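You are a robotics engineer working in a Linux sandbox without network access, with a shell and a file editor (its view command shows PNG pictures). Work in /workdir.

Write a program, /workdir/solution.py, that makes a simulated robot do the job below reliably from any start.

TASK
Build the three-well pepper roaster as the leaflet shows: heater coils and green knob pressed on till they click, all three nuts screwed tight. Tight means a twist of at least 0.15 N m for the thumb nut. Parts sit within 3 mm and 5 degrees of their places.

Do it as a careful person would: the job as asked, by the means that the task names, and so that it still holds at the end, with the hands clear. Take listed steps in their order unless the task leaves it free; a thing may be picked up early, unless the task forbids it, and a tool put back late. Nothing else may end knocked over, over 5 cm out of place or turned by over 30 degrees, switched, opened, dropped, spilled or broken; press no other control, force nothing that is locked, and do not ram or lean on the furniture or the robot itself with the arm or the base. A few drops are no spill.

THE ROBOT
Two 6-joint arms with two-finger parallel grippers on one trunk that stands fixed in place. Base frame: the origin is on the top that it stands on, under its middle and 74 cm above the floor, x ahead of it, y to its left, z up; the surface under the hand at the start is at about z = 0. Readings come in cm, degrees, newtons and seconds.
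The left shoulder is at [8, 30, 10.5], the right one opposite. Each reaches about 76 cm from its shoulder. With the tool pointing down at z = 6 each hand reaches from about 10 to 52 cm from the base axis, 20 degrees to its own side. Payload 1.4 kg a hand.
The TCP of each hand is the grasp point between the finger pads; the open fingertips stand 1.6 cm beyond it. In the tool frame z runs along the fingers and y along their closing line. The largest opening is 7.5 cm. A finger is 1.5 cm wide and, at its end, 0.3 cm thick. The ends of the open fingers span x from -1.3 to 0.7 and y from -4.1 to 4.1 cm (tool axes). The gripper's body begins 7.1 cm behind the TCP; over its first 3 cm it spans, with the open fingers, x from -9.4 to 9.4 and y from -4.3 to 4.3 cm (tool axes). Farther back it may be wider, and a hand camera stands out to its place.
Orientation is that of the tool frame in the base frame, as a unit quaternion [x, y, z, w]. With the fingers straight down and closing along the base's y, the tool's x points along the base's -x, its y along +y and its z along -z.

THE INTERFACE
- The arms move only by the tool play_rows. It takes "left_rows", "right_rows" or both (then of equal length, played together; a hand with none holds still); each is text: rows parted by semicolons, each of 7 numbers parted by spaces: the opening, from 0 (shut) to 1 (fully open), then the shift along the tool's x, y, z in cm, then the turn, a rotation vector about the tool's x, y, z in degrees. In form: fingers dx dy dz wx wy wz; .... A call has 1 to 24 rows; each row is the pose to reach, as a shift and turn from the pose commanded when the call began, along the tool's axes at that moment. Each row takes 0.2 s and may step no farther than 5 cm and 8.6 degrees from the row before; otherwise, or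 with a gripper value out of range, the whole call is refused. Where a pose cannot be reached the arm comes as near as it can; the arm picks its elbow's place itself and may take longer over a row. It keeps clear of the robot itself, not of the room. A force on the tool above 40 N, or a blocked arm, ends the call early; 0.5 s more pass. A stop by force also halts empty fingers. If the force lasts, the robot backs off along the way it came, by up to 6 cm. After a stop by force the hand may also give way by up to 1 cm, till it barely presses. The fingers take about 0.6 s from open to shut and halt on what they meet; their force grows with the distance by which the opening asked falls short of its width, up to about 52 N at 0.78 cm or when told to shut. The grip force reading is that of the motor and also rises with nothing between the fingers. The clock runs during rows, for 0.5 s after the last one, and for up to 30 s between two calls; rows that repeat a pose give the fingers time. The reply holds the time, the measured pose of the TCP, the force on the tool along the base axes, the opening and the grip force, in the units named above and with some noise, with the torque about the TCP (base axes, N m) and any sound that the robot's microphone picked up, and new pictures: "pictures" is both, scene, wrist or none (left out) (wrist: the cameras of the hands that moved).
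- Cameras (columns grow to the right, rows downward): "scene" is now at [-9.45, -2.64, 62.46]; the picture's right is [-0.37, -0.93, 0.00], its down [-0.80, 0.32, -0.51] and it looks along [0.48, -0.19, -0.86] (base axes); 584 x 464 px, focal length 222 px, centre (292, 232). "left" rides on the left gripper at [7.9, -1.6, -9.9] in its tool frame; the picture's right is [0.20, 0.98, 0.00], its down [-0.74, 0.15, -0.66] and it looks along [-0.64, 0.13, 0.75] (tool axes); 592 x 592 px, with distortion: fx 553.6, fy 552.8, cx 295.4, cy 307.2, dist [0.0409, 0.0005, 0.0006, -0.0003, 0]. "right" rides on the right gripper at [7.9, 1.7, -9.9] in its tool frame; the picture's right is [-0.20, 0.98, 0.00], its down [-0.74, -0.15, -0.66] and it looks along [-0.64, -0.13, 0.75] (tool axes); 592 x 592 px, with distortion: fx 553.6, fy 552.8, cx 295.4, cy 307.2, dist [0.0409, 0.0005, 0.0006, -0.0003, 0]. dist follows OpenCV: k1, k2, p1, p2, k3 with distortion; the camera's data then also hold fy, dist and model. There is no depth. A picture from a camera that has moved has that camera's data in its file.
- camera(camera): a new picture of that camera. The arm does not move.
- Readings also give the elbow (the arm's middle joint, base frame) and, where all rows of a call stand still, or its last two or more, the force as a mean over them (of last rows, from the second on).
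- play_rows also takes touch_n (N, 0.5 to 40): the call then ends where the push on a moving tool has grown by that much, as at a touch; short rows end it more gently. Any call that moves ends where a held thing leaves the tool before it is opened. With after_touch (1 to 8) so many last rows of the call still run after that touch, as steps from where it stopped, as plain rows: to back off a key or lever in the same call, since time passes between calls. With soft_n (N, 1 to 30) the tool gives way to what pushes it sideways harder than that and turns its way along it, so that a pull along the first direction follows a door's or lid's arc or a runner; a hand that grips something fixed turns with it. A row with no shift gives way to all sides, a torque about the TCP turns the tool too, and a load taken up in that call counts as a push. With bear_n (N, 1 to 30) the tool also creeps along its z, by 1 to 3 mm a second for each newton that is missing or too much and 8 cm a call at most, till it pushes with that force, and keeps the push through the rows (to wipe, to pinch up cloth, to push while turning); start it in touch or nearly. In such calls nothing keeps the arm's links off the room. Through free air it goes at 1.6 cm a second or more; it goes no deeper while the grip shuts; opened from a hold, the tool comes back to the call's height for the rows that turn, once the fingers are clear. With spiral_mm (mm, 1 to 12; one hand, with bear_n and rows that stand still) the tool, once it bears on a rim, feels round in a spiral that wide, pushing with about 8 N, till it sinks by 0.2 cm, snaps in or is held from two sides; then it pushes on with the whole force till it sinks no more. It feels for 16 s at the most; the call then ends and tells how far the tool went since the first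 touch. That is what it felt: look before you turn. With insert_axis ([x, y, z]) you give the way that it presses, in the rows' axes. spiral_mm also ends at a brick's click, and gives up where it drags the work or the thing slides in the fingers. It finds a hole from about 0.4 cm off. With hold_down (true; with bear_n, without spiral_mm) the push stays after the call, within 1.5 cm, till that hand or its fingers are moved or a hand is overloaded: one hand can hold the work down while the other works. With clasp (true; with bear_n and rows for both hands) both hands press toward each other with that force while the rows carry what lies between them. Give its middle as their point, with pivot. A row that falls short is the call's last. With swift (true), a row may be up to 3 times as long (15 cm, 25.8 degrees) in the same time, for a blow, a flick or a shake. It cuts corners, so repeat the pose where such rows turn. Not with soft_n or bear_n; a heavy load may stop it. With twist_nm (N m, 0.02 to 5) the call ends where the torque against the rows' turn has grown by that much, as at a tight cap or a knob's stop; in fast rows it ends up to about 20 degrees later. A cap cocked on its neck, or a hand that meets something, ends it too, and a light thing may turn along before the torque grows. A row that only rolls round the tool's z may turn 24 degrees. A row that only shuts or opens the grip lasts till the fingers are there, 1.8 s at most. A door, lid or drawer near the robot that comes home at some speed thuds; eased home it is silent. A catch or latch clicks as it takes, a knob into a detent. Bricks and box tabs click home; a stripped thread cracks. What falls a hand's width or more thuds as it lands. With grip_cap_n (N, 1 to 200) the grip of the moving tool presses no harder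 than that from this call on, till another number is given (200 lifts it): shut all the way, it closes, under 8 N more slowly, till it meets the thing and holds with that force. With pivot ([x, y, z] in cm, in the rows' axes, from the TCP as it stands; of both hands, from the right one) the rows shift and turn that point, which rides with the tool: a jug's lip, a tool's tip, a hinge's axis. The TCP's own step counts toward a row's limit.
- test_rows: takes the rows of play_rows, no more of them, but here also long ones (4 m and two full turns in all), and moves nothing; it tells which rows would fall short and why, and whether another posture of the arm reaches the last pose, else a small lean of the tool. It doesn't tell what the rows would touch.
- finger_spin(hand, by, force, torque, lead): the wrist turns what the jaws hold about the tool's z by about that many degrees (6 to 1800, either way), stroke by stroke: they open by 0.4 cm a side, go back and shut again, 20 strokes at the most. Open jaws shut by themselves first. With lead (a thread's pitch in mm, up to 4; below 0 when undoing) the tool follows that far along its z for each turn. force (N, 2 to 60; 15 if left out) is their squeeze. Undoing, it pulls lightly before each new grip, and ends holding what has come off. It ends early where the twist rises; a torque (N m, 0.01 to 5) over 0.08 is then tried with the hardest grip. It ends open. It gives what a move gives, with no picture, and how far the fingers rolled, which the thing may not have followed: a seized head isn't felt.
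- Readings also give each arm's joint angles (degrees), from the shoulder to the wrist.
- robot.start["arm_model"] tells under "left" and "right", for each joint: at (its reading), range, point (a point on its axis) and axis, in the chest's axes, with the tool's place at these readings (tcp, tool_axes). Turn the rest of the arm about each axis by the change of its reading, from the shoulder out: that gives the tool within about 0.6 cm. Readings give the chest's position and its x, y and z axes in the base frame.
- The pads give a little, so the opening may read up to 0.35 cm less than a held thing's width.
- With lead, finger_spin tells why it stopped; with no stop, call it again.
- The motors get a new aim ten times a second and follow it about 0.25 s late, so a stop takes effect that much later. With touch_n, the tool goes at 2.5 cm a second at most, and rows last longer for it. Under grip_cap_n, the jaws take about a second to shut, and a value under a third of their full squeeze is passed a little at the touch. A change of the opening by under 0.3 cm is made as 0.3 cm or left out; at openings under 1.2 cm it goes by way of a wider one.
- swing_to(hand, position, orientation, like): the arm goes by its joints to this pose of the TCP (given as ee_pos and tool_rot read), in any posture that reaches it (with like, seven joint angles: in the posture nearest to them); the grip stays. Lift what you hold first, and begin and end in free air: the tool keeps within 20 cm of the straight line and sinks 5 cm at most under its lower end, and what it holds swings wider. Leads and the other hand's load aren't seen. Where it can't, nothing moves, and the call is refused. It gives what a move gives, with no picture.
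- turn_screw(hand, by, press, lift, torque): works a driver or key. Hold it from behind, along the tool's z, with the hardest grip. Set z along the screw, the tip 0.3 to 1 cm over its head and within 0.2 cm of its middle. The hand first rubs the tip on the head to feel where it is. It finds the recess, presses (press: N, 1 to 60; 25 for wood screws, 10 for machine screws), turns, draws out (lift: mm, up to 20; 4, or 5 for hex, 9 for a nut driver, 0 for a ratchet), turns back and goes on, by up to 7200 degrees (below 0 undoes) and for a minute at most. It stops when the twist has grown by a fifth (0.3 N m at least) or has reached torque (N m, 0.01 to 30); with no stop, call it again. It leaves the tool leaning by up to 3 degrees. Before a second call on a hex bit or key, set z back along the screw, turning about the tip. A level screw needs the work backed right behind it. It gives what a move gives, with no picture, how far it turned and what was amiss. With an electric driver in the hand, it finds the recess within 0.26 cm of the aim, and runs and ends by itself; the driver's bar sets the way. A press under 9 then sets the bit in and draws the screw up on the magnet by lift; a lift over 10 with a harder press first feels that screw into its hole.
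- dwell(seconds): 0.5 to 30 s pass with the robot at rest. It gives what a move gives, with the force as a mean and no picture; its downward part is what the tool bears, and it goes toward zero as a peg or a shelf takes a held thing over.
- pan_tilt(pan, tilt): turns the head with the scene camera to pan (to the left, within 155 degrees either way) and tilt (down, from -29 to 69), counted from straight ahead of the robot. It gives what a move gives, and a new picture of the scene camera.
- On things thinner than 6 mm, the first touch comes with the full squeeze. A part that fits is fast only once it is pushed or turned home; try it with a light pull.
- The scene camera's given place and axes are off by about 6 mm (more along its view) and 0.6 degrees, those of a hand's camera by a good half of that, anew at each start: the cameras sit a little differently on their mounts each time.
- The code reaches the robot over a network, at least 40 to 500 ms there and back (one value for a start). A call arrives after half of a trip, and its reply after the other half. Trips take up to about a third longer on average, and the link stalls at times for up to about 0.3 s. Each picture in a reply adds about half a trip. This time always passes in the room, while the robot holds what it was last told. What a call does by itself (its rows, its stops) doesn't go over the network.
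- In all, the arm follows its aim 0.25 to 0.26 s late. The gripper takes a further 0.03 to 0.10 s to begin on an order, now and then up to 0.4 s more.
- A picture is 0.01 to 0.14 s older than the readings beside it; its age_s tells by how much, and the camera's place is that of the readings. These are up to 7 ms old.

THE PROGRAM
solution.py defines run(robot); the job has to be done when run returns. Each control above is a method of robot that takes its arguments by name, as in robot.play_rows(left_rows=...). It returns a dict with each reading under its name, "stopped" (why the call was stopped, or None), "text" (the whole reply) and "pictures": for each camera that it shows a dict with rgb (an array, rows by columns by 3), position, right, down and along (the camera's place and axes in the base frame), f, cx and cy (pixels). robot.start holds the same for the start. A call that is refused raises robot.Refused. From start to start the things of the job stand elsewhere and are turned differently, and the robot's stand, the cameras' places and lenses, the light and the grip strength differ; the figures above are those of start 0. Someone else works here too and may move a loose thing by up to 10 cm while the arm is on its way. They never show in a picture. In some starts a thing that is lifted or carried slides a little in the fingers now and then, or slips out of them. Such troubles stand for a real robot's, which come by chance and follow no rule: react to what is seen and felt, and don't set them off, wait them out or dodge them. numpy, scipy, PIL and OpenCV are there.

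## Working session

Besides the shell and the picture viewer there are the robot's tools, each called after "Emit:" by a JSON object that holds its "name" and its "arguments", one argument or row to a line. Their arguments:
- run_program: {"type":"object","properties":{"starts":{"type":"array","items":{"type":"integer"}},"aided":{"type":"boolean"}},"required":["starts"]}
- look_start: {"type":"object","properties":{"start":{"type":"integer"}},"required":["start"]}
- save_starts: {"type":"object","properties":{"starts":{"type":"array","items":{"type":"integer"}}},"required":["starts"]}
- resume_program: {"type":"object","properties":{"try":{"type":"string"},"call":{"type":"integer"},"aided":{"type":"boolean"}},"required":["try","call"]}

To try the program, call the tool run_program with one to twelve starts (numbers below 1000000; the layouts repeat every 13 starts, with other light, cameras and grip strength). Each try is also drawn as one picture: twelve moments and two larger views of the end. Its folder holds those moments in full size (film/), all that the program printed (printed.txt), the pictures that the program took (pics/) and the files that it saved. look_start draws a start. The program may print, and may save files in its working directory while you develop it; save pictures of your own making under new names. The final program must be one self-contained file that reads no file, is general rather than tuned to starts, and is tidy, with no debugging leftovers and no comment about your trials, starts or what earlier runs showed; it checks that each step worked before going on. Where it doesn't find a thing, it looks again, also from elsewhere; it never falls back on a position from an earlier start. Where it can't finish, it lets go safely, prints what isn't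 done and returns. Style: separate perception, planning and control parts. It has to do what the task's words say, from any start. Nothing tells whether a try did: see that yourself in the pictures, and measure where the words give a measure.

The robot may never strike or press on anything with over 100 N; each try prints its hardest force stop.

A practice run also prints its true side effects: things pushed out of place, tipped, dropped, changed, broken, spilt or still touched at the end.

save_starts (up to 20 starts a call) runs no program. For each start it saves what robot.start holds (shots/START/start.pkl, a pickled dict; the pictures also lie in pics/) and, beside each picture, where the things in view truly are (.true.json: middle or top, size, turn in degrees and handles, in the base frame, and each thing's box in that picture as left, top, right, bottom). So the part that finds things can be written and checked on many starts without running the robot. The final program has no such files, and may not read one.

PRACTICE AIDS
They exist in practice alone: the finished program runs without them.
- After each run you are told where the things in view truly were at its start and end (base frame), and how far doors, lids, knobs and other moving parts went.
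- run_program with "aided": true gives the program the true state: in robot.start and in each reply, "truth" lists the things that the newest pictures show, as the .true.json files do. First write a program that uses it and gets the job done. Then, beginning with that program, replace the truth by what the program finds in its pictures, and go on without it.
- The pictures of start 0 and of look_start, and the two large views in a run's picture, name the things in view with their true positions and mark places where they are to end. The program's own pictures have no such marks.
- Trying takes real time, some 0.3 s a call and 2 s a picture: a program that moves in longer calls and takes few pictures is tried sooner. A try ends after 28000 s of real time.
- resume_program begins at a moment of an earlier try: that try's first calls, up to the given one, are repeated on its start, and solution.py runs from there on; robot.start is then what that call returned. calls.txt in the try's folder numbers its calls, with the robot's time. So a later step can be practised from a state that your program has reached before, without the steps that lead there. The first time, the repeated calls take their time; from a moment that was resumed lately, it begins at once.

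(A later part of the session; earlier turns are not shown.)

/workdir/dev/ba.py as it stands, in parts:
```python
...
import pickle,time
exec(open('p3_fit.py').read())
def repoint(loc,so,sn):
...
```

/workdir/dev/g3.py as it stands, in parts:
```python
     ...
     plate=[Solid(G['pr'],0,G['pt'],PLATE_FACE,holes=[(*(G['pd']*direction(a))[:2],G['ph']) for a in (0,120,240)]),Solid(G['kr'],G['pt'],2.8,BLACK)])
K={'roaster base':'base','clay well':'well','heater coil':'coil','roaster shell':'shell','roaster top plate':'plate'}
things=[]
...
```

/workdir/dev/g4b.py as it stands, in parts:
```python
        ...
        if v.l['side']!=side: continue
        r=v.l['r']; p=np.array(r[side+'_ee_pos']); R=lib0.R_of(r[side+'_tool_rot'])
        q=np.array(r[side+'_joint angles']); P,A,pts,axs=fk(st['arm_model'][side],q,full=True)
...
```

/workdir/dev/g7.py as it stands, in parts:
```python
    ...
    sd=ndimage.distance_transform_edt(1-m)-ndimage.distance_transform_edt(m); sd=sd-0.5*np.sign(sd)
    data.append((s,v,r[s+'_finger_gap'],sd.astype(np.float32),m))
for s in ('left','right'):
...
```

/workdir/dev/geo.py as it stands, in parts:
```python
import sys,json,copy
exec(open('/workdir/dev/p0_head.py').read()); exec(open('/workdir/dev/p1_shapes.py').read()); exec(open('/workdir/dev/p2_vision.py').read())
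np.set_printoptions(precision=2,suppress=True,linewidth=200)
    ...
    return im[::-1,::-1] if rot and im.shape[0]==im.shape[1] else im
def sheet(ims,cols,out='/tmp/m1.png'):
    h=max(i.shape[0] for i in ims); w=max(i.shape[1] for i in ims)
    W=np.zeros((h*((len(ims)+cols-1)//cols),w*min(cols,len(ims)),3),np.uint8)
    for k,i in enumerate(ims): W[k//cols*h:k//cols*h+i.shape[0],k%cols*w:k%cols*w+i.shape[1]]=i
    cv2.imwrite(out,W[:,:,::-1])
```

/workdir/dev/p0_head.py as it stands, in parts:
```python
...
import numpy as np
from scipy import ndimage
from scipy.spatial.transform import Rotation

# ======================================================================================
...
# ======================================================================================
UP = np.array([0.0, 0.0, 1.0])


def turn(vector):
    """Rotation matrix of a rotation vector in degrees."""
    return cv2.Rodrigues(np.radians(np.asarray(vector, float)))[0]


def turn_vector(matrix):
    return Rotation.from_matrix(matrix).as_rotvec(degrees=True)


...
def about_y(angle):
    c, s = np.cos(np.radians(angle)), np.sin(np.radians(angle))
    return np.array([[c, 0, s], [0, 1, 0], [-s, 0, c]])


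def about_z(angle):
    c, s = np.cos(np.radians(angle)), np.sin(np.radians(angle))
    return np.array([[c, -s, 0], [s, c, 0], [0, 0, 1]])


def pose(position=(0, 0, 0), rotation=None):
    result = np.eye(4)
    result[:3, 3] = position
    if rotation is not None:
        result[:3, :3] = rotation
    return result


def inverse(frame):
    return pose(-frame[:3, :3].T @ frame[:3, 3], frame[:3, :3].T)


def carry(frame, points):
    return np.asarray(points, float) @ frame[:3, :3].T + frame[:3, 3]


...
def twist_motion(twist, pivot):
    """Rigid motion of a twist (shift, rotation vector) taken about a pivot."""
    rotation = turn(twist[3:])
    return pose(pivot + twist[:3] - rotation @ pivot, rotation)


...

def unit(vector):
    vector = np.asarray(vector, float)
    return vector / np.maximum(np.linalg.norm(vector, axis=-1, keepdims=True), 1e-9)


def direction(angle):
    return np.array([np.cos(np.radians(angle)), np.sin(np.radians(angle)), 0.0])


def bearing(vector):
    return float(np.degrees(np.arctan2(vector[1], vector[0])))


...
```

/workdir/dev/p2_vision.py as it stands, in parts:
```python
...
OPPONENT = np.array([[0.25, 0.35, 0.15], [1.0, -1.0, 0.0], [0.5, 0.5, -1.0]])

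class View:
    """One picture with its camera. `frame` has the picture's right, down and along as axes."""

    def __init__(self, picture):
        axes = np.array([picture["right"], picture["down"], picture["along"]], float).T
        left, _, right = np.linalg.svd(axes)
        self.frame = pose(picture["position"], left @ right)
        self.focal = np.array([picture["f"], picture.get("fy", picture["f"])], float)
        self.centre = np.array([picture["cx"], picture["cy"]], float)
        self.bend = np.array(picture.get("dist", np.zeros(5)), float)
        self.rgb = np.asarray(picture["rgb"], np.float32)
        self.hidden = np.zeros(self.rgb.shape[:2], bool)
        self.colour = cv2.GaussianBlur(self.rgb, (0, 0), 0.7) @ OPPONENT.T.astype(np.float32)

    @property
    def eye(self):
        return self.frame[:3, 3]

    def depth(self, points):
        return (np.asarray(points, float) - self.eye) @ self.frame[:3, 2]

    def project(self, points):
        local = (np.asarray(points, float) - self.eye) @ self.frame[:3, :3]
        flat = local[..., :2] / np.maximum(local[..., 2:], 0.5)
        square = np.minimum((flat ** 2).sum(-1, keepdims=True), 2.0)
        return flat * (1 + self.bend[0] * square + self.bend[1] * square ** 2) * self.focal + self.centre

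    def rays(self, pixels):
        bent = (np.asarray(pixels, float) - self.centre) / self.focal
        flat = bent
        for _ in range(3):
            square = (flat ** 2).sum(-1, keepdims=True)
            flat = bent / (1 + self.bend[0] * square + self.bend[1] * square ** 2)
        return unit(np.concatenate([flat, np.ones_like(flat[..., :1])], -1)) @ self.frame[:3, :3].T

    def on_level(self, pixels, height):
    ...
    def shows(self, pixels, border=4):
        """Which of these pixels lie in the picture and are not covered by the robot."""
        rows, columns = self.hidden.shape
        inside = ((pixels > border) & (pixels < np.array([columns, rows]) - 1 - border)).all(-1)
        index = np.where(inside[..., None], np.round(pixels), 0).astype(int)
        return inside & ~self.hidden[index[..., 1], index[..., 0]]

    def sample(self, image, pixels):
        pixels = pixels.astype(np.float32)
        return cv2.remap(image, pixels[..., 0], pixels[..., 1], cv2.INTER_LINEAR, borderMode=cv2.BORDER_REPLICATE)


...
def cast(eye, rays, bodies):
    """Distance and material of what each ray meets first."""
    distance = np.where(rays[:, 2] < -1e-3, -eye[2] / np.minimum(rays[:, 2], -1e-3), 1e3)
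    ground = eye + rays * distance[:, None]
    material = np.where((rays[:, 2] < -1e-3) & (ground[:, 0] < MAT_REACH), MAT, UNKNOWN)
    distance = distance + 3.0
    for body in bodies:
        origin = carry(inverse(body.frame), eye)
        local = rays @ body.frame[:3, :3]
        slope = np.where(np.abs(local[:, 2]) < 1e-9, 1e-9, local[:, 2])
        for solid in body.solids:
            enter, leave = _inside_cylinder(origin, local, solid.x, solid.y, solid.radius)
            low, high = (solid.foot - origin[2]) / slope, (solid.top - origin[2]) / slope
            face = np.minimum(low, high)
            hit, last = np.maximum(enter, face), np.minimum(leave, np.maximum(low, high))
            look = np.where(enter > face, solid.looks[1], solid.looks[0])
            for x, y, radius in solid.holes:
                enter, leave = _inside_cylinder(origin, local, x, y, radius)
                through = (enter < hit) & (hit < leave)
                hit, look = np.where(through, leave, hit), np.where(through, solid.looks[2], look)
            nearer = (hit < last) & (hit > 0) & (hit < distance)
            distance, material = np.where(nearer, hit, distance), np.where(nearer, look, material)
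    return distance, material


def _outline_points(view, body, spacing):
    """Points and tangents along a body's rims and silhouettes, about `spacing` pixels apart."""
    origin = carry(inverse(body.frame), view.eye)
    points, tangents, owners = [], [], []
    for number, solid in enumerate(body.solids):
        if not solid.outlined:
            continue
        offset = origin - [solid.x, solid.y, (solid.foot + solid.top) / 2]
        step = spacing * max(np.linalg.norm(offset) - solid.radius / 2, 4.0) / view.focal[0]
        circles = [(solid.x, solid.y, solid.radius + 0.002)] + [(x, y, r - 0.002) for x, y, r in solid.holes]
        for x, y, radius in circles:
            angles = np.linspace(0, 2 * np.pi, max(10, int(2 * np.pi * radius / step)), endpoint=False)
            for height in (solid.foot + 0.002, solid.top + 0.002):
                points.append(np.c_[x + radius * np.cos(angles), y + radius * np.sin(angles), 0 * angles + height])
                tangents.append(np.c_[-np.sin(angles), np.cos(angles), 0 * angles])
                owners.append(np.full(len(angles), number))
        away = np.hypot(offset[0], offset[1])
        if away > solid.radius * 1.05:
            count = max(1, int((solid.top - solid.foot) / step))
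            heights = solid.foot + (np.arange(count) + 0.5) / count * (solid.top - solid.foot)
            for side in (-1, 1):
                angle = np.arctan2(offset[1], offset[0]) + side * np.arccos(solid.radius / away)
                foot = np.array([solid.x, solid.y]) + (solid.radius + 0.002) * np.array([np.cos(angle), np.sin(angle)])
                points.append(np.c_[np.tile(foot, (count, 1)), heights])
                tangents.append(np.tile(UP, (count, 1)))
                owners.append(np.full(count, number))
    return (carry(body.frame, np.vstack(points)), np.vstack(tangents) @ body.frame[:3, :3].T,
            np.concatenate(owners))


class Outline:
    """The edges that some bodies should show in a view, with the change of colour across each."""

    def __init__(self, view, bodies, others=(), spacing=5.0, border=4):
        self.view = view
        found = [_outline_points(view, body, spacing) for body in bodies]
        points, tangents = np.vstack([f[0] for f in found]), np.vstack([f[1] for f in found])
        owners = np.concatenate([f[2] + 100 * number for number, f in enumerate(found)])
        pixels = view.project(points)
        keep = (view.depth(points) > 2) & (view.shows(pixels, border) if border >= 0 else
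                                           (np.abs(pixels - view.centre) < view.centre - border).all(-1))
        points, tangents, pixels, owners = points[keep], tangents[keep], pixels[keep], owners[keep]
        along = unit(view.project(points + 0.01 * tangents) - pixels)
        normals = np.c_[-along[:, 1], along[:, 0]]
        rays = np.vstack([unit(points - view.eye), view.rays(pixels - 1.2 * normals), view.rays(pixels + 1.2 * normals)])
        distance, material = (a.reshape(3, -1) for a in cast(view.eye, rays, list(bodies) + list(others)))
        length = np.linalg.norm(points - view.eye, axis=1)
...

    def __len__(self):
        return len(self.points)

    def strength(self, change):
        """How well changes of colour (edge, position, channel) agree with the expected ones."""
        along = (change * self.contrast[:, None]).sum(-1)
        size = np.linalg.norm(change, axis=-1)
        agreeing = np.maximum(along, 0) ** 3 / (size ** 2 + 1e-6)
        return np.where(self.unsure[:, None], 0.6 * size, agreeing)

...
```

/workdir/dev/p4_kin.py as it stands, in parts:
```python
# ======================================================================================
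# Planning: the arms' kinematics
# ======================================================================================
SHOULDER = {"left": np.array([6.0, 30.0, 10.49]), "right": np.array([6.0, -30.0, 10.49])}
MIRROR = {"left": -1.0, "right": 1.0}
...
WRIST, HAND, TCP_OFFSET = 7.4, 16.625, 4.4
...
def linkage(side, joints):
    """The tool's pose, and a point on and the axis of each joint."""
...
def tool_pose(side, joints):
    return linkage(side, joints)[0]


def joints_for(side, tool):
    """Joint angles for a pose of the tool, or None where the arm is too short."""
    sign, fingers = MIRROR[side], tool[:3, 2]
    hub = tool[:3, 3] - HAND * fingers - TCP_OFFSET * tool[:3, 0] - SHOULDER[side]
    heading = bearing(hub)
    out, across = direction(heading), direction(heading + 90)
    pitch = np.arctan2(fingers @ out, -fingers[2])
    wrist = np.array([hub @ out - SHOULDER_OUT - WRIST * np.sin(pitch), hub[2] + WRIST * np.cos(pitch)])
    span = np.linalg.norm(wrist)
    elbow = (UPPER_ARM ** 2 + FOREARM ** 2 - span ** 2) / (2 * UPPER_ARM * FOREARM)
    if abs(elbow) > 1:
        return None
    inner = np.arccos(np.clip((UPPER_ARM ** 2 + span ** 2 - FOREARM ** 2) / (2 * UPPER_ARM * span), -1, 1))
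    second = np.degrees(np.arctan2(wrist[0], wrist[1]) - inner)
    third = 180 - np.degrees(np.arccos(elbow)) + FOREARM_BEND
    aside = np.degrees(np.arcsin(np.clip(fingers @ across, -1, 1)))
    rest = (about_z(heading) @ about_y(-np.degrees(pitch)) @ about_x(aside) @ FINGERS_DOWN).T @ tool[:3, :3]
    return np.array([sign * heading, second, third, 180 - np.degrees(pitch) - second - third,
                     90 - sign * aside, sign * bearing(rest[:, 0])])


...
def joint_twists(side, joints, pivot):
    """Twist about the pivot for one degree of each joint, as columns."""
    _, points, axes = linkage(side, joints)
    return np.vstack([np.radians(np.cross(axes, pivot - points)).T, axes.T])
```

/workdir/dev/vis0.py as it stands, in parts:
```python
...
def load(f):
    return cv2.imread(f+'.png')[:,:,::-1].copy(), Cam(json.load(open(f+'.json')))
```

```bash
cd /workdir/dev; df -h /workdir | tail -1; mkdir -p old; cp p1_shapes.py p2_vision.py p3_fit.py p4_kin.py old/; sed -i 's#/workdir/dev/p1_shapes#/workdir/dev/old/p1_shapes#; s#/workdir/dev/p2_vision#/workdir/dev/old/p2_vision#' geo.py; sed -i "s#open('p3_fit.py')#open('old/p3_fit.py')#" ba.py
python - <<'EOF'
s=open('p0_head.py').read()
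s=s.replace('''UP = np.array([0.0, 0.0, 1.0])
''','''UP, ORIGIN = np.array([0.0, 0.0, 1.0]), np.zeros(3)
''')
s=s.replace('''def unit(vector):''','''def frame_twists(frame, pivot):
    """Matrix that takes a twist in a frame's own axes to a twist about the pivot in the outer axes."""
    rotation = frame[:3, :3]
    lever = np.radians(np.cross(rotation.T, pivot - frame[:3, 3])).T
    return np.block([[rotation, lever], [np.zeros((3, 3)), rotation]])


def spread_of(shift, angle):
    """Square root of a pose's covariance from its standard deviations along and about the axes."""
    return np.diag(np.maximum(np.r_[np.broadcast_to(shift, 3), np.broadcast_to(angle, 3)], 1e-3))


def unit(vector):''')
s=s.replace("from scipy import ndimage\n","from scipy import ndimage\nfrom scipy.linalg import block_diag\n")
open('p0_head.py','w').write(s)
EOF
cat > p1_shapes.py <<'EOF'
# ======================================================================================
# The parts: each is a stack of upright cylinders with holes, its origin under its middle
# ======================================================================================
(UNKNOWN, MAT, BLACK, PLINTH, BRASS, STEEL, CLAY, CLAY_INSIDE, COIL_RIM, COIL_SIDE, COIL_INSIDE,
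 ENAMEL, ENAMEL_RIM, PLATE_FACE, RED, GREEN, BRASS_SIDE, SHADE, LID_FACE) = range(19)
LOOKS = np.array([(0, 0, 0), (88, 112, 134), (42, 42, 44), (180, 172, 160), (140, 102, 30), (130, 130, 130),
                  (180, 100, 62), (100, 55, 36), (200, 196, 188), (140, 138, 132), (135, 131, 124),
                  (150, 144, 120), (200, 194, 165), (160, 154, 148), (150, 40, 38), (35, 95, 50), (85, 72, 28),
                  (50, 48, 46), (170, 166, 162)], float)
SHINY = np.isin(np.arange(len(LOOKS)), (UNKNOWN, STEEL))
MAT_REACH = 56.0


class Solid:
    """An upright cylinder. `looks` are the materials of its faces, its side and its holes' walls."""

    def __init__(self, radius, foot, top, looks, at=(0.0, 0.0), bore=None, holes=(), outlined=True):
        self.x, self.y = at[0], at[1]
        self.radius, self.foot, self.top, self.outlined = radius, foot, top, outlined
        self.looks = (looks,) * 3 if np.isscalar(looks) else looks
        self.holes = list(holes) + ([(self.x, self.y, bore)] if bore else [])


class Body:
    def __init__(self, solids, frame):
        self.solids, self.frame = solids, frame
        self.radius = max(np.hypot(solid.x, solid.y) + solid.radius for solid in solids)
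        self.height = max(solid.top for solid in solids)

    @property
    def place(self):
        return self.frame[:3, 3]


FLOOR, ROD_TOP = 3.2, 15.6
RINGS = [4.6 * direction(angle) for angle in (0, 120, 240)]
RODS = [7.0 * direction(angle) for angle in (60, 180, 300)]
SHAFT = 11.5 * direction(180)
SHAPES = {
    "base": [Solid(9.38, 0.48, 2.4, BLACK), Solid(8.62, 2.4, 2.92, PLINTH), Solid(8.42, 2.92, FLOOR, PLINTH),
             Solid(2.3, 0.0, 2.2, BLACK, at=SHAFT, outlined=False), Solid(0.3, 2.2, 3.35, STEEL, at=SHAFT)]
    + [Solid(3.85, FLOOR, 3.85, BRASS, at=ring, bore=3.6) for ring in RINGS]
    + [Solid(0.29, FLOOR, ROD_TOP, STEEL, at=rod) for rod in RODS],
    "shell": [Solid(9.03, 0.0, 11.2, (ENAMEL_RIM, ENAMEL, ENAMEL), bore=8.7)]
    + [Solid(9.04, stripe, stripe + 0.46, RED, bore=8.98) for stripe in (1.45, 9.36)],
    "plate": [Solid(9.3, 0.0, 0.3, (PLATE_FACE, SHADE, SHADE),
                    holes=[(*ring[:2], 3.1) for ring in RINGS] + [(*rod[:2], 0.4) for rod in RODS]),
              Solid(0.7, 0.3, 2.8, BLACK)],
    "well": [Solid(2.98, 0.3, 11.2, (CLAY, CLAY, CLAY_INSIDE), bore=2.51),
             Solid(2.7, 0.0, 1.0, CLAY_INSIDE, outlined=False)],
    "coil": [Solid(3.5, 0.0, 7.4, (COIL_RIM, COIL_SIDE, COIL_INSIDE), bore=3.22)],
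    "lid": [Solid(2.3, 0.0, 0.6, SHADE, outlined=False), Solid(3.05, 0.6, 1.0, LID_FACE), Solid(0.9, 1.0, 3.2, RED)],
    "nut": [Solid(1.12, 0.0, 1.4, (BRASS, BRASS_SIDE, SHADE), bore=0.35)],
    "knob": [Solid(1.35, 0.0, 1.8, GREEN)],
}
COUNTS = {"base": 1, "shell": 1, "plate": 1, "well": 3, "coil": 3, "lid": 3, "nut": 3, "knob": 1}
PERIOD = {"base": 360, "plate": 120}


EOF
python - <<'EOF'
s=open('old/p4_kin.py').read()
s=s.replace("# Planning: the arms' kinematics","# The robot: the arms' kinematics and their bulk")
s=s.replace("def joints_for(side, tool):","def joints_for(side, tool):")
s+='''def weight_torques(side, joints):
    """What the arm's own weight puts on each joint, in N m."""
    tool, points, axes = linkage(side, joints)
    masses = [(1.5, (points[1] + points[2]) / 2, 2), (1.0, (points[2] + points[3]) / 2, 3), (0.5, points[3], 3),
              (0.4, points[4], 4), (0.9, carry(tool, (-3, 0, -11)), 6)]
    torques = np.zeros(6)
    for mass, middle, borne in masses:
        lever = middle - points[:borne]
        torques[:borne] += 0.0981 * mass * (lever[:, 0] * axes[:borne, 1] - lever[:, 1] * axes[:borne, 0])
    return torques


STIFFNESS = np.radians([80.0, 80.0, 80.0, 10.0, 10.0, 10.0])
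FRICTION = np.array([0.33, 0.7, 0.85, 0.9, 0.8, 0.7])
WIDEST, TIP = 7.5, 1.6
# A finger's cross sections in the tool frame: z, front x, back x, inner and outer y beyond half the gap.
FINGER = np.array([(1.6, 0.6, -0.54, -0.06, 0.19), (0.6, 0.58, -1.7, 0.0, 0.42), (-0.6, 0.53, -2.71, 0.06, 0.62),
                   (-2.6, 0.54, -4.48, 0.19, 1.41), (-4.8, 0.6, -9.0, 0.31, 2.27), (-6.3, 0.6, -9.9, 0.38, 2.83)])
HOUSING = np.array([(-6.5, 0.9, -10.0, -4.0, 4.0), (-8.5, 0.9, -10.0, -4.0, 4.0)])
CAMERA_CASE = np.array([(0.0, 2.0, -2.0, -2.0, 2.0), (-2.6, 2.0, -2.0, -2.0, 2.0)])
CAMERA_MOUNT = {"left": pose((7.89, -1.66, -9.93), turn((-34.41, -27.98, 74.76))),
                "right": pose((7.89, 1.66, -9.93), turn((-29.49, -36.2, 96.85)))}
POLE = (np.array([0.0, 0.0, 0.0]), np.array([-9.0, 0.0, 50.0]), 2.5)


def corners(sections):
    """The four corners of each cross section, as (section, corner, xyz)."""
    return sections[:, [[1, 3, 0], [2, 3, 0], [2, 4, 0], [1, 4, 0]]]


def finger_blocks(gap):
    one = corners(FINGER) + (0, gap / 2, 0)
    return [one, one * (1, -1, 1)]


def hand_blocks(side, gap):
    return finger_blocks(gap) + [corners(HOUSING), carry(CAMERA_MOUNT[side], corners(CAMERA_CASE))]


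def arm_capsules(side, joints):
    """The links behind the gripper, each as two ends and a radius."""
    tool, points, axes = linkage(side, joints)
    _, shoulder, elbow, wrist, hub, _ = points
    outward = axes[4] * MIRROR[side]
    return [(shoulder, elbow, 4.6), (elbow, wrist, 4.8), (wrist, hub + 4 * outward, 3.6),
            (hub + 4 * outward, hub + 8.5 * outward, 3.3), (hub, carry(tool, (-TCP_OFFSET, 0, -10.5)), 3.3),
            (carry(tool, (-1, 0, -12)), carry(tool @ CAMERA_MOUNT[side], (0, 0, -3)), 1.6)]


'''
open('p2_robot.py','w').write(s)
EOF
rm p4_kin.py; mv p2_vision.py p3_vision.py; mv p3_fit.py p4_fit.py
python - <<'EOF'
s=open('/workdir/dev/old/p2_vision.py').read()
a=s.index('class View:'); b=s.index('    @property\n    def eye')
s=s[:a]+'''class View:
    """One picture with its camera. `frame` has the picture's right, down and along as axes."""

    def __init__(self, picture):
        axes = np.array([picture["right"], picture["down"], picture["along"]], float).T
        left, _, right = np.linalg.svd(axes)
        self.frame = pose(picture["position"], left @ right)
        self.focal = np.array([picture["f"], picture.get("fy", picture["f"])], float)
        self.centre = np.array([picture["cx"], picture["cy"]], float)
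        self.bend = np.array(picture.get("dist", np.zeros(5)), float)
        self.rgb = np.asarray(picture["rgb"], np.float32)
        self.hidden = np.zeros(self.rgb.shape[:2], bool)
        self.camera = self.colour = None

    def mat_gain(self):
        """The gains that give the blue mat its usual colour, or None with too little of it in view."""
        red, green, blue = self.rgb[::3, ::3].reshape(-1, 3).T
        mat = (blue > 1.25 * red) & (green > 1.08 * red) & (blue > 1.05 * green) & (blue > 70)
        if mat.mean() < 0.08:
            return None
        mat &= blue >= np.median(blue[mat])
        return LOOKS[MAT] / [np.median(channel[mat]) for channel in (red, green, blue)]

    def balance(self, gain):
        self.rgb = self.rgb * np.asarray(gain, np.float32)
        self.colour = cv2.GaussianBlur(self.rgb, (0, 0), 0.7) @ OPPONENT.T.astype(np.float32)

'''+s[b:]
s=s.replace('''    def sample(self, image, pixels):''','''    def silhouette(self, blocks=(), capsules=()):
        """The pixels that these blocks (rows of cross sections) and capsules cover."""
        mask = np.zeros(self.hidden.shape, np.uint8)
        for block in blocks:
            for piece in zip(block, block[1:]):
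                piece = np.vstack(piece)
                if self.depth(piece).min() > 1:
                    cv2.fillConvexPoly(mask, cv2.convexHull(np.int32(16 * self.project(piece))), 1, shift=4)
        for start, end, radius in capsules:
            middles = np.linspace(start, end, 2 + int(3 * np.linalg.norm(end - start) / radius))
            for middle, depth in zip(middles, self.depth(middles)):
                if depth > radius:
                    size = self.focal[0] * radius * np.linalg.norm(middle - self.eye) / depth ** 2
                    cv2.circle(mask, tuple(int(v) for v in self.project(middle)), int(size), 1, -1)
        return mask

    def sample(self, image, pixels):''')
a=s.index('class Outline:'); b=s.index('    def __len__')
s=s[:a]+'''class Outline:
    """The edges that something should show in a view, with the change of colour across each."""

    def __init__(self, view, points, normals, contrast, unsure):
        self.view, self.points, self.normals, self.unsure = view, points, normals, unsure
        self.pixels, self.contrast = view.project(points), unit(contrast)
        self.expected = np.where(unsure, 30.0, np.linalg.norm(contrast, axis=1))

'''+s[b:]
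s=s.replace("points, tangents, owners = [], [], []","points, tangents = [], []").replace("    for number, solid in enumerate(body.solids):\n        if not solid.outlined","    for solid in body.solids:\n        if not solid.outlined")
s=s.replace("                owners.append(np.full(len(angles), number))\n","").replace("                owners.append(np.full(count, number))\n","")
s=s.replace('''    return (carry(body.frame, np.vstack(points)), np.vstack(tangents) @ body.frame[:3, :3].T,
            np.concatenate(owners))''','''    return carry(body.frame, np.vstack(points)), np.vstack(tangents) @ body.frame[:3, :3].T''')
s+='''def _normals(view, points, tangents):
    along = unit(view.project(points + 0.01 * tangents) - view.project(points))
    return np.c_[-along[:, 1], along[:, 0]]


def body_outline(view, body, others, spacing, beyond=False):
    """The edges of a body that the others leave in view; with `beyond`, also those just out of sight."""
    points, tangents = _outline_points(view, body, spacing)
    pixels = view.project(points)
    keep = (np.abs(pixels - view.centre) < view.centre + 60).all(-1) if beyond else view.shows(pixels)
    keep &= view.depth(points) > 2
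    points, pixels, normals = points[keep], pixels[keep], _normals(view, points[keep], tangents[keep])
    rays = np.vstack([unit(points - view.eye), view.rays(pixels - 1.2 * normals), view.rays(pixels + 1.2 * normals)])
    distance, material = (found.reshape(3, -1) for found in cast(view.eye, rays, [body] + others))
    contrast = (LOOKS[material[2]] - LOOKS[material[1]]) @ OPPONENT.T
    unsure = SHINY[material[1]] | SHINY[material[2]]
    keep = ((distance[0] > np.linalg.norm(points - view.eye, axis=1) - 0.06) & (material[1] != material[2])
            & (unsure | (np.linalg.norm(contrast, axis=1) > 14)))
    return Outline(view, points[keep], normals[keep], contrast[keep], unsure[keep])


def finger_outline(view, blocks, spacing):
    """The silhouette of the dark fingers' ends."""
    edges = [(block[level, k], block[level + 1, k]) for block in blocks for level in range(3) for k in range(4)]
    edges += [(block[0, k], block[0, k - 1]) for block in blocks for k in range(4)]
    counts = [1 + int(40 * np.linalg.norm(end - start) / spacing) for start, end in edges]
    points = np.vstack([np.linspace(*edge, count + 2)[1:-1] for edge, count in zip(edges, counts)])
    normals = _normals(view, points, np.repeat([unit(end - start) for start, end in edges], counts, axis=0))
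    mask, pixels = view.silhouette(blocks).astype(np.float32), view.project(points)
    step = (view.sample(mask, (pixels - 2.5 * normals)[None]) - view.sample(mask, (pixels + 2.5 * normals)[None]))[0]
    keep = (np.abs(step) > 0.8) & view.shows(pixels)
    contrast = step[keep, None] * ((LOOKS[MAT] - LOOKS[BLACK]) @ OPPONENT.T * (1, 0.5, 0.5))
    return Outline(view, points[keep], normals[keep], contrast, np.zeros(keep.sum(), bool))


'''
open('/workdir/dev/p3_vision.py','w').write(s)
EOF
cat > p4_fit.py <<'EOF'
EDGE_NOISE = 2.0


class Fit:
    """Result of laying an outline on a picture: the twist found, its covariance, and the share of edges seen."""

    def __init__(self, twist, spread, share=0.0, count=0.0, merit=-1e3):
        self.twist, self.spread, self.share, self.count, self.merit = twist, spread, share, count, merit


def _first_guesses(outline, pivot, root, count=3):
    """Slides the outline over the picture, the two ways in which it is least certain, and keeps the best twists."""
    if len(outline) < 8:
        return [np.zeros(6)]
    view, pick = outline.view, np.linspace(0, len(outline) - 1, min(len(outline), 260)).astype(int)
    points, pixels = outline.points[pick], outline.pixels[pick]
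    flow = 100 * np.stack([view.project(carry(twist_motion(0.01 * column, pivot), points)) - pixels
                           for column in root.T], -1)
    _, sizes, ways = np.linalg.svd(flow.reshape(-1, 6) / np.sqrt(len(pick)), full_matrices=False)
    if sizes[0] < 2.5:
        return [np.zeros(6)]
    axes = [np.linspace(-2.6, 2.6, 2 * min(int(2.6 * size / 3.0), 28) + 1) if size > 2 else np.zeros(1)
            for size in sizes[:2]]
    grid = np.stack(np.meshgrid(*axes, indexing="ij"), -1)
    draws = grid.reshape(-1, 2) @ ways[:2]
    spots = pixels[:, None] + (flow @ draws.T).transpose(0, 2, 1)
    soft = cv2.GaussianBlur(view.colour, (0, 0), 1.6)
    step = 2.8 * outline.normals[pick][:, None]
    change = view.sample(soft, spots + step) - view.sample(soft, spots - step)
    outline.contrast, outline.unsure = outline.contrast[pick], outline.unsure[pick]
    merit = np.tanh(outline.strength(change) / (0.4 * outline.expected[pick, None] + 6)) - 0.15
    merit = (merit * view.shows(spots) * np.where(outline.unsure, 0.4, 1.0)[:, None]).sum(0).reshape(grid.shape[:2])
    merit = ndimage.gaussian_filter(merit, 0.6) * np.exp(-0.03 * (grid ** 2).sum(-1))
    peaks = np.flatnonzero(merit == ndimage.maximum_filter(merit, 3))
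    peaks = peaks[np.argsort(-merit.ravel()[peaks])][:count]
    return [root @ draws[k] for k in peaks if merit.ravel()[k] >= 0.6 * merit.max()] or [np.zeros(6)]


def _refine(sketch, pivot, spread, twist, reaches):
    """Gauss-Newton steps that draw the outline onto the picture's edges, against the prior."""
    prior = np.linalg.inv(spread)
    for reach in reaches:
        outline = sketch(twist_motion(twist, pivot), 1.0 if reach < 4 else 1.4, False)
        if not len(outline):
            return Fit(twist, spread)
        offsets, weights = outline.search(reach)
        slopes, step = outline.slopes(pivot + twist[:3]), np.zeros(6)
        for scale in np.geomspace(reach, max(0.3 * reach, 0.8), 5):
            trust = weights / (1 + ((offsets - slopes @ step) / scale) ** 2) ** 2 / (EDGE_NOISE * max(scale, 1.0)) ** 2
            normal = slopes.T @ (trust[:, None] * slopes) + prior
            step = np.linalg.solve(normal, slopes.T @ (trust * offsets) - prior @ twist)
        twist = np.r_[twist[:3] + step[:3], turn_vector(turn(step[3:]) @ turn(twist[3:]))]
    due = np.where(outline.unsure, 0.5, 1.0).sum()
    seen = (weights * np.exp(-0.5 * ((offsets - slopes @ step) / 1.2) ** 2)).sum()
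    return Fit(twist, np.linalg.inv(normal), seen / due, seen, seen - 0.25 * due - 0.5 * twist @ prior @ twist)


def fit_outline(sketch, pivot, spread):
    """The twist about the pivot that lays `sketch(motion, coarseness, beyond)` best on its picture."""
    starts = _first_guesses(sketch(np.eye(4), 1.2, True), pivot, np.linalg.cholesky(spread))
    best = max((_refine(sketch, pivot, spread, start, (8, 5, 4, 3)) for start in starts), key=lambda fit: fit.merit)
    return _refine(sketch, pivot, spread, best.twist, (3, 2.5))


# ======================================================================================
# Perception: searching a picture for a part that stands anywhere on the table
# ======================================================================================
TABLE_X, TABLE_Y = (1.0, 55.0), (-85.0, 62.0)


def _tone(rgb):
    """Two measures of hue and one of brightness."""
    logs = np.log(rgb + 10.0)
    return np.stack([logs[..., 0] - logs[..., 1], logs[..., 2] - logs[..., 1], logs[..., 1]], -1)


def likeness(tones, material):
    """How much each pixel looks like a material, from 0 to 1."""
    tone = _tone(LOOKS[material])
    tolerance = np.r_[0.09 + 0.25 * np.abs(tone[:2]), 0.5]
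    return np.exp(-0.5 * (((tones - tone) / tolerance) ** 2).sum(-1)).astype(np.float32)


def _probes(kind, elevation, yaw):
    """Points on and just beside a part, with their materials, as seen from its +x side."""
    body = Body(SHAPES[kind], pose(rotation=about_z(yaw)))
    middle, axes = UP * body.height / 2, about_y(-elevation)
    steps = np.linspace(-1.25, 1.25, 25) * np.hypot(body.radius, body.height / 2)
    targets = middle + (steps[:, None, None] * axes[:, 1] + steps[None, :, None] * axes[:, 2]).reshape(-1, 3)
    eye = middle + 50 * axes[:, 0]
    distance, material = cast(eye, unit(targets - eye), [body])
    on_body = (material != MAT) & (material != UNKNOWN)
    square = on_body.reshape(25, 25)
    beside = (ndimage.binary_dilation(square, iterations=2) & ~ndimage.binary_dilation(square)).ravel()
    beside |= (ndimage.binary_fill_holes(square) & ~square).ravel()
    points = np.where(on_body[:, None], eye + unit(targets - eye) * distance[:, None], targets)
    groups = [(look, points[material == look]) for look in set(material[on_body]) if not SHINY[look]]
    groups = [(look, found) for look, found in groups if len(found) >= 0.04 * on_body.sum()] + [(MAT, points[beside])]
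    return [(look, found[np.linspace(0, len(found) - 1, min(len(found), 30)).astype(int)]) for look, found in groups]


def likely_poses(view, kind, free, count):
    """Poses on the table at which the picture has this kind's colours, best first, each with its score."""
    body = Body(SHAPES[kind], np.eye(4))
    step = np.clip(body.radius / 4.5, 0.3, 1.3)
    grid = np.stack(np.meshgrid(np.arange(*TABLE_X, step), np.arange(*TABLE_Y, step), [0.0], indexing="ij"), -1)[:, :, 0]
    middles = grid + UP * body.height / 2
    sight = unit(view.eye - middles)
    usable = (view.depth(middles) > 5) & (np.abs(view.project(middles) - view.centre) < view.centre).all(-1) & free(grid)
    elevations = np.round(np.degrees(np.arcsin(sight[..., 2])) / 12) * 12
    tones, maps = _tone(cv2.GaussianBlur(view.rgb, (0, 0), 0.8)), {}
    scores, yaws = np.zeros(usable.shape), np.zeros(usable.shape)
    for elevation in np.unique(elevations[usable]):
        cells = usable & (elevations == elevation)
        toward = unit(sight[cells] * (1, 1, 0))
        axes = np.stack([toward, np.cross(UP, toward), np.broadcast_to(UP, toward.shape)], 1)
        for yaw in np.arange(0, PERIOD.get(kind, 20), 20):
            logs, weights = 0.0, 0.0
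            for look, points in _probes(kind, elevation, yaw):
                if look not in maps:
                    maps[look] = np.where(view.hidden, np.float32(0.3), likeness(tones, look))
                pixels = view.project(grid[cells][:, None] + points @ axes)
                seen = np.where((np.abs(pixels - view.centre) < view.centre).all(-1), view.sample(maps[look], pixels), 0.3)
                weight = np.sqrt(len(points))
                logs, weights = logs + weight * np.log(seen.mean(1) + 0.02), weights + weight
            score = np.exp(logs / weights)
            yaws[cells] = np.where(score > scores[cells], yaw + np.degrees(np.arctan2(toward[:, 1], toward[:, 0])),
                                   yaws[cells])
            scores[cells] = np.maximum(score, scores[cells])
    peaks = np.argwhere((scores == ndimage.maximum_filter(scores, 7)) & (scores > 0.35))
    peaks = sorted(map(tuple, peaks), key=lambda peak: -scores[peak])[:count]
    return [(pose(grid[peak], about_z(yaws[peak])), scores[peak]) for peak in peaks]


EOF
cat > p5_world.py <<'EOF'
# ======================================================================================
# Perception: one Kalman filter over the errors of arms and cameras and the parts' poses
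# ======================================================================================
class Belief:
    def __init__(self):
        self.mean, self.cov = np.zeros(0), np.zeros((0, 0))

    def add(self, deviations):
        """New unknowns with these standard deviations. Gives their place in the state."""
        self.mean = np.r_[self.mean, np.zeros(len(deviations))]
        self.cov = block_diag(self.cov, np.diag(np.square(deviations)))
        return slice(len(self.mean) - len(deviations), len(self.mean))

    def fade(self, block, keep, root):
        """Keeps only a share of what is known about some unknowns, and adds noise to them."""
        keep = np.broadcast_to(keep, len(root))
        self.mean[block] *= keep
        self.cov[block] *= keep[:, None]
        self.cov[:, block] *= keep
        self.cov[block, block] += root @ root.T

    def learn(self, slopes, expected, fit):
        gain = self.cov @ slopes.T @ np.linalg.inv(expected)
        self.mean += gain @ fit.twist
        self.cov -= gain @ (expected - fit.spread) @ gain.T
        self.cov = (self.cov + self.cov.T) / 2


class Mounted:
    """Something that rides on a carrier, or stands fixed if it has none, at a pose that is not known exactly."""

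    def __init__(self, belief, carrier, local, root):
        self.belief, self.block = belief, belief.add(np.zeros(6))
        self.mount(carrier, local, root)

    def mount(self, carrier, local, root):
        self.carrier, self.local = carrier, local
        self.belief.fade(self.block, 0.0, root)

    def loosen(self, root):
        self.belief.fade(self.block, 1.0, root)

    @property
    def relative(self):
        return self.local @ twist_motion(self.belief.mean[self.block], ORIGIN)

    @property
    def frame(self):
        return self.relative if self.carrier is None else self.carrier.frame @ self.relative

    def slopes(self, pivot):
        """Its twist about the pivot for each unknown of the filter."""
        result = np.zeros((6, len(self.belief.mean))) if self.carrier is None else self.carrier.slopes(pivot)
        result[:, self.block] += frame_twists(self.frame, pivot)
        return result


class Hand:
    """Where a tool truly is: the joints are off their readings by offsets, bending, play and a changing rest."""
    WOBBLE = np.array([0.1, 0.1, 0.1, 0.18, 0.18, 0.18])

    def __init__(self, belief, side):
        self.belief, self.side = belief, side
        self.stand = Mounted(belief, None, pose(SHOULDER[side]), spread_of(0.35, 0.35))
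        self.blocks = [belief.add(deviations) for deviations in
                       ([1.5] * 6, [0.2, 0.06, 0.06, 0.5, 0.7, 0.7], [0.2] * 6, self.WOBBLE)]
        self.joints, self.lag, self.gap = None, np.zeros(6), WIDEST

    def read(self, joints, lag, gap):
        if self.joints is not None:
            keep = np.exp(-np.abs(joints - self.joints) / 15 - np.abs(joints - self.joints).max() / 60 - 0.003)
            self.belief.fade(self.blocks[-1], keep, np.diag(self.WOBBLE * np.sqrt(1 - keep ** 2)))
        self.joints, self.lag, self.gap = joints, lag, gap

    def _causes(self, joints, lag):
        torques = weight_torques(self.side, joints) + STIFFNESS * lag
        return [np.ones(6), torques, np.tanh(torques / (0.6 * STIFFNESS * FRICTION)), np.ones(6)]

    def errors(self, joints, lag=0.0):
        return sum(self.belief.mean[block] * cause for block, cause in zip(self.blocks, self._causes(joints, lag)))

    @property
    def footing(self):
        return self.stand.frame @ pose(-SHOULDER[self.side])

    @property
    def true_joints(self):
        return self.joints + self.errors(self.joints, self.lag)

    @property
    def frame(self):
        return self.footing @ tool_pose(self.side, self.true_joints)

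    def slopes(self, pivot):
        result, twists = self.stand.slopes(pivot), joint_twists(self.side, self.joints, pivot)
        for block, cause in zip(self.blocks, self._causes(self.joints, self.lag)):
            result[:, block] += twists * cause
        return result

    def readings_for(self, tool):
        """The joint readings at which the tool truly has this pose, or None."""
        joints = joints_for(self.side, inverse(self.footing) @ tool)
        return None if joints is None else joints - self.errors(joints)

    def frame_at(self, joints):
        return self.footing @ tool_pose(self.side, joints + self.errors(joints))


class Part(Mounted):
    def __init__(self, belief, kind):
        super().__init__(belief, None, np.eye(4), spread_of(0, 0))
        self.kind, self.known = kind, False

    @property
    def place(self):
        return self.frame[:3, 3]

    @property
    def body(self):
        return Body(SHAPES[self.kind], self.frame)

    def stand_at(self, frame, doubt):
        """Takes the part to stand upright on the table near this pose."""
        self.mount(None, pose(frame[:3, 3] * (1, 1, 0), about_z(bearing(frame[:3, 0]))),
                   spread_of((doubt, doubt, 0.01), (0.03, 0.03, 8.0 if self.kind in PERIOD else 0.03)))
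        self.known = True


class World:
    """All that the program knows about where things are."""
    PICTURE_NOISE = np.diag(np.square([0.02] * 3 + [0.06] * 3))

    def __init__(self):
        self.belief = Belief()
        self.hands = {side: Hand(self.belief, side) for side in SHOULDER}
        self.cameras = {side: Mounted(self.belief, self.hands[side], CAMERA_MOUNT[side], spread_of(0.28, 0.3))
                        for side in SHOULDER}
        self.cameras["scene"] = Mounted(self.belief, None, np.eye(4), spread_of((0.5, 0.5, 0.8), 0.5))
        self.gains = {name: np.ones(3) for name in self.cameras}
        self.parts = [Part(self.belief, kind) for kind, count in COUNTS.items() for _ in range(count)]
        self.base = self.parts[0]

    def bodies(self, without=()):
        return [part.body for part in self.parts if part.known and part not in without]

    def view(self, name, picture):
        """A picture, with its colours balanced and its camera where it is believed to be."""
        view = View(picture)
        gain = view.mat_gain()
        self.gains[name] = self.gains[name] if gain is None else gain
        view.balance(self.gains[name])
        view.camera = self.cameras[name]
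        if name == "scene":
            view.camera.local = view.frame
        view.frame = view.camera.frame
        return view

    def mask_robot(self, view):
        mask = view.silhouette(capsules=[POLE])
        for side, hand in self.hands.items():
            blocks = [carry(hand.frame, block) for block in hand_blocks(side, hand.gap)]
            capsules = arm_capsules(side, hand.true_joints)
            if view.camera.carrier is hand:
                mask |= view.silhouette(blocks[:-1])
            else:
                mask |= view.silhouette(blocks, capsules + [(SHOULDER[side] * (1, 1, 0), SHOULDER[side], 4.5)])
        view.hidden = cv2.dilate(mask, np.ones((7, 7) if view.camera.carrier else (3, 3), np.uint8)) > 0

    def _measure(self, view, thing, pivot, sketch, least_share, least_count):
        """Fits an outline within what the filter allows, and learns from it if it fits well."""
        slopes = thing.slopes(pivot) - view.camera.slopes(pivot)
        expected = slopes @ self.belief.cov @ slopes.T + self.PICTURE_NOISE
        fit = fit_outline(sketch, pivot, expected)
        fit.good = (fit.share >= least_share and fit.count >= least_count
                    and fit.twist @ np.linalg.solve(expected, fit.twist) < 40)
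        if fit.good:
            self.belief.learn(slopes, expected, fit)
            view.frame = view.camera.frame
        return fit

    def observe_fingers(self, view):
        """Learns how a hand's camera sits from where it shows its own fingers."""
        hand = view.camera.carrier
        frame, blocks = hand.frame, finger_blocks(hand.gap)

        def sketch(motion, coarseness, _):
            return finger_outline(view, [carry(motion @ frame, block) for block in blocks], 5 * coarseness)
        return self._measure(view, hand, frame[:3, 3], sketch, 0.6, 40)

    def observe(self, view, part, least_share=0.55):
        """Looks for a part close to where it is believed to be."""
        body, others = part.body, self.bodies(without=[part])
        middle = carry(body.frame, UP * body.height / 2)
        spacing = np.clip(0.2 * body.radius * view.focal[0] / np.linalg.norm(middle - view.eye), 1.5, 5.0)

        def sketch(motion, coarseness, beyond):
            return body_outline(view, Body(body.solids, motion @ body.frame), others, spacing * coarseness, beyond)
        return self._measure(view, part, middle, sketch, least_share, 10)

    def free_for(self, part, places):
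        """Whether the part could stand at each of these places, given the others."""
        free = np.ones(places.shape[:-1], bool)
        for other in self.parts:
            if other.known and other is not part and other.carrier is None:
                reach = SHAPES[part.kind][0].radius + SHAPES[other.kind][0].radius - 0.8
                free &= np.linalg.norm(places - other.place, axis=-1) > reach
        return free

    def search(self, view, kind):
        """Looks anywhere in the picture for the parts of this kind that are not known."""
        missing = [part for part in self.parts if part.kind == kind and not part.known]
        if not missing:
            return
        for frame, _ in likely_poses(view, kind, lambda places: self.free_for(missing[0], places), len(missing) + 3):
            if missing and self.free_for(missing[0], frame[:3, 3]):
                missing[0].stand_at(frame, 1.0)
                if self.observe(view, missing[0], 0.6).good:
                    missing.pop(0)
                else:
                    missing[0].known = False


EOF
cat > dv.py <<'EOF'
import sys,json,copy,pickle,time,glob,os
for _f in sorted(glob.glob('/workdir/dev/p[0-9]_*.py')): exec(compile(open(_f).read(),_f,'exec'))
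np.set_printoptions(precision=2,suppress=True,linewidth=200)
def loadp(f):
    d=json.load(open(f+'.json')); d['rgb']=cv2.imread(f+'.png')[:,:,::-1]; return d
def draw(v,outs,sc=1,rot=True,text=''):
    im=cv2.resize(np.clip(v.rgb,0,255).astype(np.uint8),None,fx=sc,fy=sc,interpolation=cv2.INTER_CUBIC).copy()
    h=cv2.resize(v.hidden.astype(np.uint8),im.shape[1::-1],interpolation=cv2.INTER_NEAREST)
    im[(h>0)&(cv2.erode(h,np.ones((3,3)))==0)]=(255,0,255)
    for o in outs:
        if not len(o): continue
        off,w=o.search(3)
        for p,a,b in zip(o.pixels,off,w):
            c=(0,255,0) if b>0.2 and abs(a)<1 else (255,255,0) if b>0.2 else (255,0,0)
            q=((p+0.5)*sc-0.5).round().astype(int); cv2.rectangle(im,tuple(q),tuple(q+(1 if sc>1 else 0)),c,-1)
    im=np.ascontiguousarray(im[::-1,::-1]) if rot and im.shape[0]==im.shape[1] else im
    cv2.putText(im,text,(4,14),0,0.45,(255,255,0),1)
    return im
def drawall(W,v,sc=1,text='',sp=4):
    return draw(v,[body_outline(v,p.body,W.bodies([p]),sp) for p in W.parts if p.known],sc,text=text)
def sheet(ims,cols,out='/tmp/m1.png'):
    h=max(i.shape[0] for i in ims); w=max(i.shape[1] for i in ims)
    W=np.zeros((h*((len(ims)+cols-1)//cols),w*min(cols,len(ims)),3),np.uint8)
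    for k,i in enumerate(ims): W[k//cols*h:k//cols*h+i.shape[0],k%cols*w:k%cols*w+i.shape[1]]=i
    cv2.imwrite(out,W[:,:,::-1])
KIND={'roaster base':'base','clay well':'well','heater coil':'coil','roaster shell':'shell','roaster top plate':'plate','well lid':'lid','thumb nut':'nut','green knob':'knob'}
def read_pose(r,s): return pose(r[s+'_ee_pos'],Rotation.from_quat(r[s+'_tool_rot']).as_matrix())
def world_of(r):
    W=World()
    for s,h in W.hands.items(): h.read(joints_for(s,read_pose(r,s)),np.zeros(6),r[s+'_finger_gap'])
    return W
def truth_frame(t):
    T=pose([*t['centre'][:2],t['foot_top_z'][0]],about_z(t['yaw']+90))
    return T@pose([2.1,0,0]) if t['name']=='roaster base' else T
EOF
cat > t1.py <<'EOF'
from dv import *
ims=[];M={'left':[],'right':[]}
for n in (0,1,2,4,6,7,8,9,10,11,12):
    st=pickle.load(open(f'../shots/{n}/start.pkl','rb')); W=world_of(st)
    for s in ('left','right'):
        v=W.view(s,st['pictures'][s]); f=W.observe_fingers(v); m=W.belief.mean[W.cameras[s].block]
        d=W.cameras[s].relative[:3,3]-CAMERA_MOUNT[s][:3,3]; M[s].append(d)
        print(n,s,f.good,'%.2f %d'%(f.share,f.count),d,m[3:],np.sqrt(np.diag(W.belief.cov)[W.cameras[s].block]),W.gains[s],st[s+'_finger_gap'])
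        h=W.hands[s]; o=finger_outline(v,[carry(h.frame,b) for b in finger_blocks(h.gap)],5); W.mask_robot(v); hid=v.hidden
        if n<2: ims.append(draw(v,[o]))
print({s:(np.mean(M[s],0),np.std(M[s],0)) for s in M})
sheet(ims,2)
EOF
python t1.py
```

```text
/dev/vda        252G  1.5G   80G   2% /
0 left True 0.86 168 [-0.27 -0.17  0.16] [-0.18 -0.17  0.07] [0.07 0.05 0.03 0.22 0.25 0.13] [0.94 0.91 0.88] 7.5
0 right True 0.78 153 [-0.23  0.14  0.44] [-0.06  0.13 -0.2 ] [0.07 0.05 0.03 0.22 0.24 0.13] [0.92 0.9  0.88] 7.5
1 left True 0.86 168 [ 0.39  0.26 -0.18] [-0.12 -0.02 -0.12] [0.07 0.05 0.03 0.23 0.25 0.13] [1.13 1.07 1.06] 7.49
1 right False 0.43 84 [0. 0. 0.] [0. 0. 0.] [0.28 0.28 0.28 0.3  0.3  0.3 ] [0.85 0.84 0.85] 7.49
2 left True 0.90 172 [-0.27  0.21  0.37] [-0.08 -0.06 -0.  ] [0.07 0.05 0.03 0.22 0.25 0.12] [0.92 0.85 0.78] 7.5
2 right False 0.35 68 [0. 0. 0.] [0. 0. 0.] [0.28 0.28 0.28 0.3  0.3  0.3 ] [0.81 0.79 0.77] 7.5
4 left False 0.39 75 [0. 0. 0.] [0. 0. 0.] [0.28 0.28 0.28 0.3  0.3  0.3 ] [0.67 0.69 0.72] 7.5
4 right True 0.82 159 [ 0.66 -0.06  0.27] [-0.03  0.07  0.08] [0.07 0.05 0.03 0.23 0.24 0.13] [0.77 0.77 0.81] 7.5
6 left True 0.68 134 [-0.21 -0.09  0.3 ] [-0.15 -0.13 -0.02] [0.07 0.07 0.03 0.25 0.27 0.17] [0.94 0.93 0.95] 7.5
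6 right False 0.44 86 [0. 0. 0.] [0. 0. 0.] [0.28 0.28 0.28 0.3  0.3  0.3 ] [0.94 0.95 0.96] 7.5
7 left True 0.91 178 [-0.32  0.21  0.12] [-0.09 -0.05  0.04] [0.07 0.05 0.03 0.22 0.25 0.12] [0.99 0.97 0.96] 7.49
7 right True 0.66 128 [-0.23  0.23  0.27] [-0.19  0.06 -0.33] [0.07 0.06 0.04 0.23 0.25 0.15] [0.95 0.95 0.96] 7.49
8 left False 0.46 89 [0. 0. 0.] [0. 0. 0.] [0.28 0.28 0.28 0.3  0.3  0.3 ] [0.69 0.73 0.78] 7.5
8 right True 0.82 161 [-0.03 -0.05  0.41] [-0.25  0.   -0.25] [0.07 0.05 0.03 0.23 0.24 0.14] [0.71 0.72 0.77] 7.5
9 left True 0.86 170 [ 0.11 -0.14 -0.1 ] [-0.13 -0.16 -0.09] [0.07 0.05 0.03 0.23 0.24 0.13] [0.75 0.79 0.83] 7.5
9 right True 0.81 158 [ 0.19 -0.03 -0.01] [-0.21  0.05 -0.14] [0.07 0.05 0.03 0.23 0.24 0.14] [0.71 0.76 0.8 ] 7.5
10 left True 0.76 148 [-0.11 -0.11  0.39] [-0.16 -0.14  0.03] [0.07 0.06 0.03 0.24 0.27 0.14] [0.65 0.68 0.75] 7.51
10 right True 0.74 145 [0.2  0.1  0.18] [-0.12  0.16 -0.11] [0.07 0.06 0.03 0.25 0.27 0.15] [0.87 0.92 1.01] 7.51
11 left True 0.67 131 [ 0.21 -0.26 -0.27] [-0.07 -0.06  0.07] [0.07 0.07 0.04 0.25 0.27 0.17] [0.71 0.75 0.84] 7.5
11 right True 0.83 162 [ 0.15  0.18 -0.1 ] [-0.21  0.12 -0.  ] [0.07 0.05 0.03 0.23 0.24 0.14] [0.74 0.76 0.79] 7.5
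12 left True 0.90 177 [ 0.46  0.18 -0.2 ] [-0.07 -0.05 -0.04] [0.07 0.05 0.03 0.23 0.24 0.12] [0.8  0.77 0.78] 7.51
12 right True 0.75 146 [0.32 0.19 0.09] [-0.09  0.09 -0.16] [0.07 0.06 0.03 0.23 0.26 0.14] [0.79 0.79 0.81] 7.51
{'left': (array([-0.  ,  0.01,  0.05]), array([0.26, 0.17, 0.22])), 'right': (array([0.09, 0.06, 0.14]), array([0.24, 0.1 , 0.18]))}
```

```bash
cd /workdir/dev; cat > t1.py <<'EOF'
from dv import *
ims=[]
for n,s in ((1,'right'),(2,'right'),(4,'left'),(6,'right'),(8,'left'),(0,'left')):
    st=pickle.load(open(f'../shots/{n}/start.pkl','rb')); W=world_of(st)
    v=W.view(s,st['pictures'][s]); f=W.observe_fingers(v)
    h=W.hands[s]; o=finger_outline(v,[carry((np.eye(4) if f.good else twist_motion(f.twist,h.frame[:3,3]))@h.frame,b) for b in finger_blocks(h.gap)],5)
    if n==0: W.mask_robot(v)
    ims.append(cv2.resize(draw(v,[o],2),None,fx=.35,fy=.35,interpolation=cv2.INTER_AREA) if 0 else draw(v,[o])[:440])
sheet(ims,3)
EOF
python t1.py
```

```text
(no output)
```

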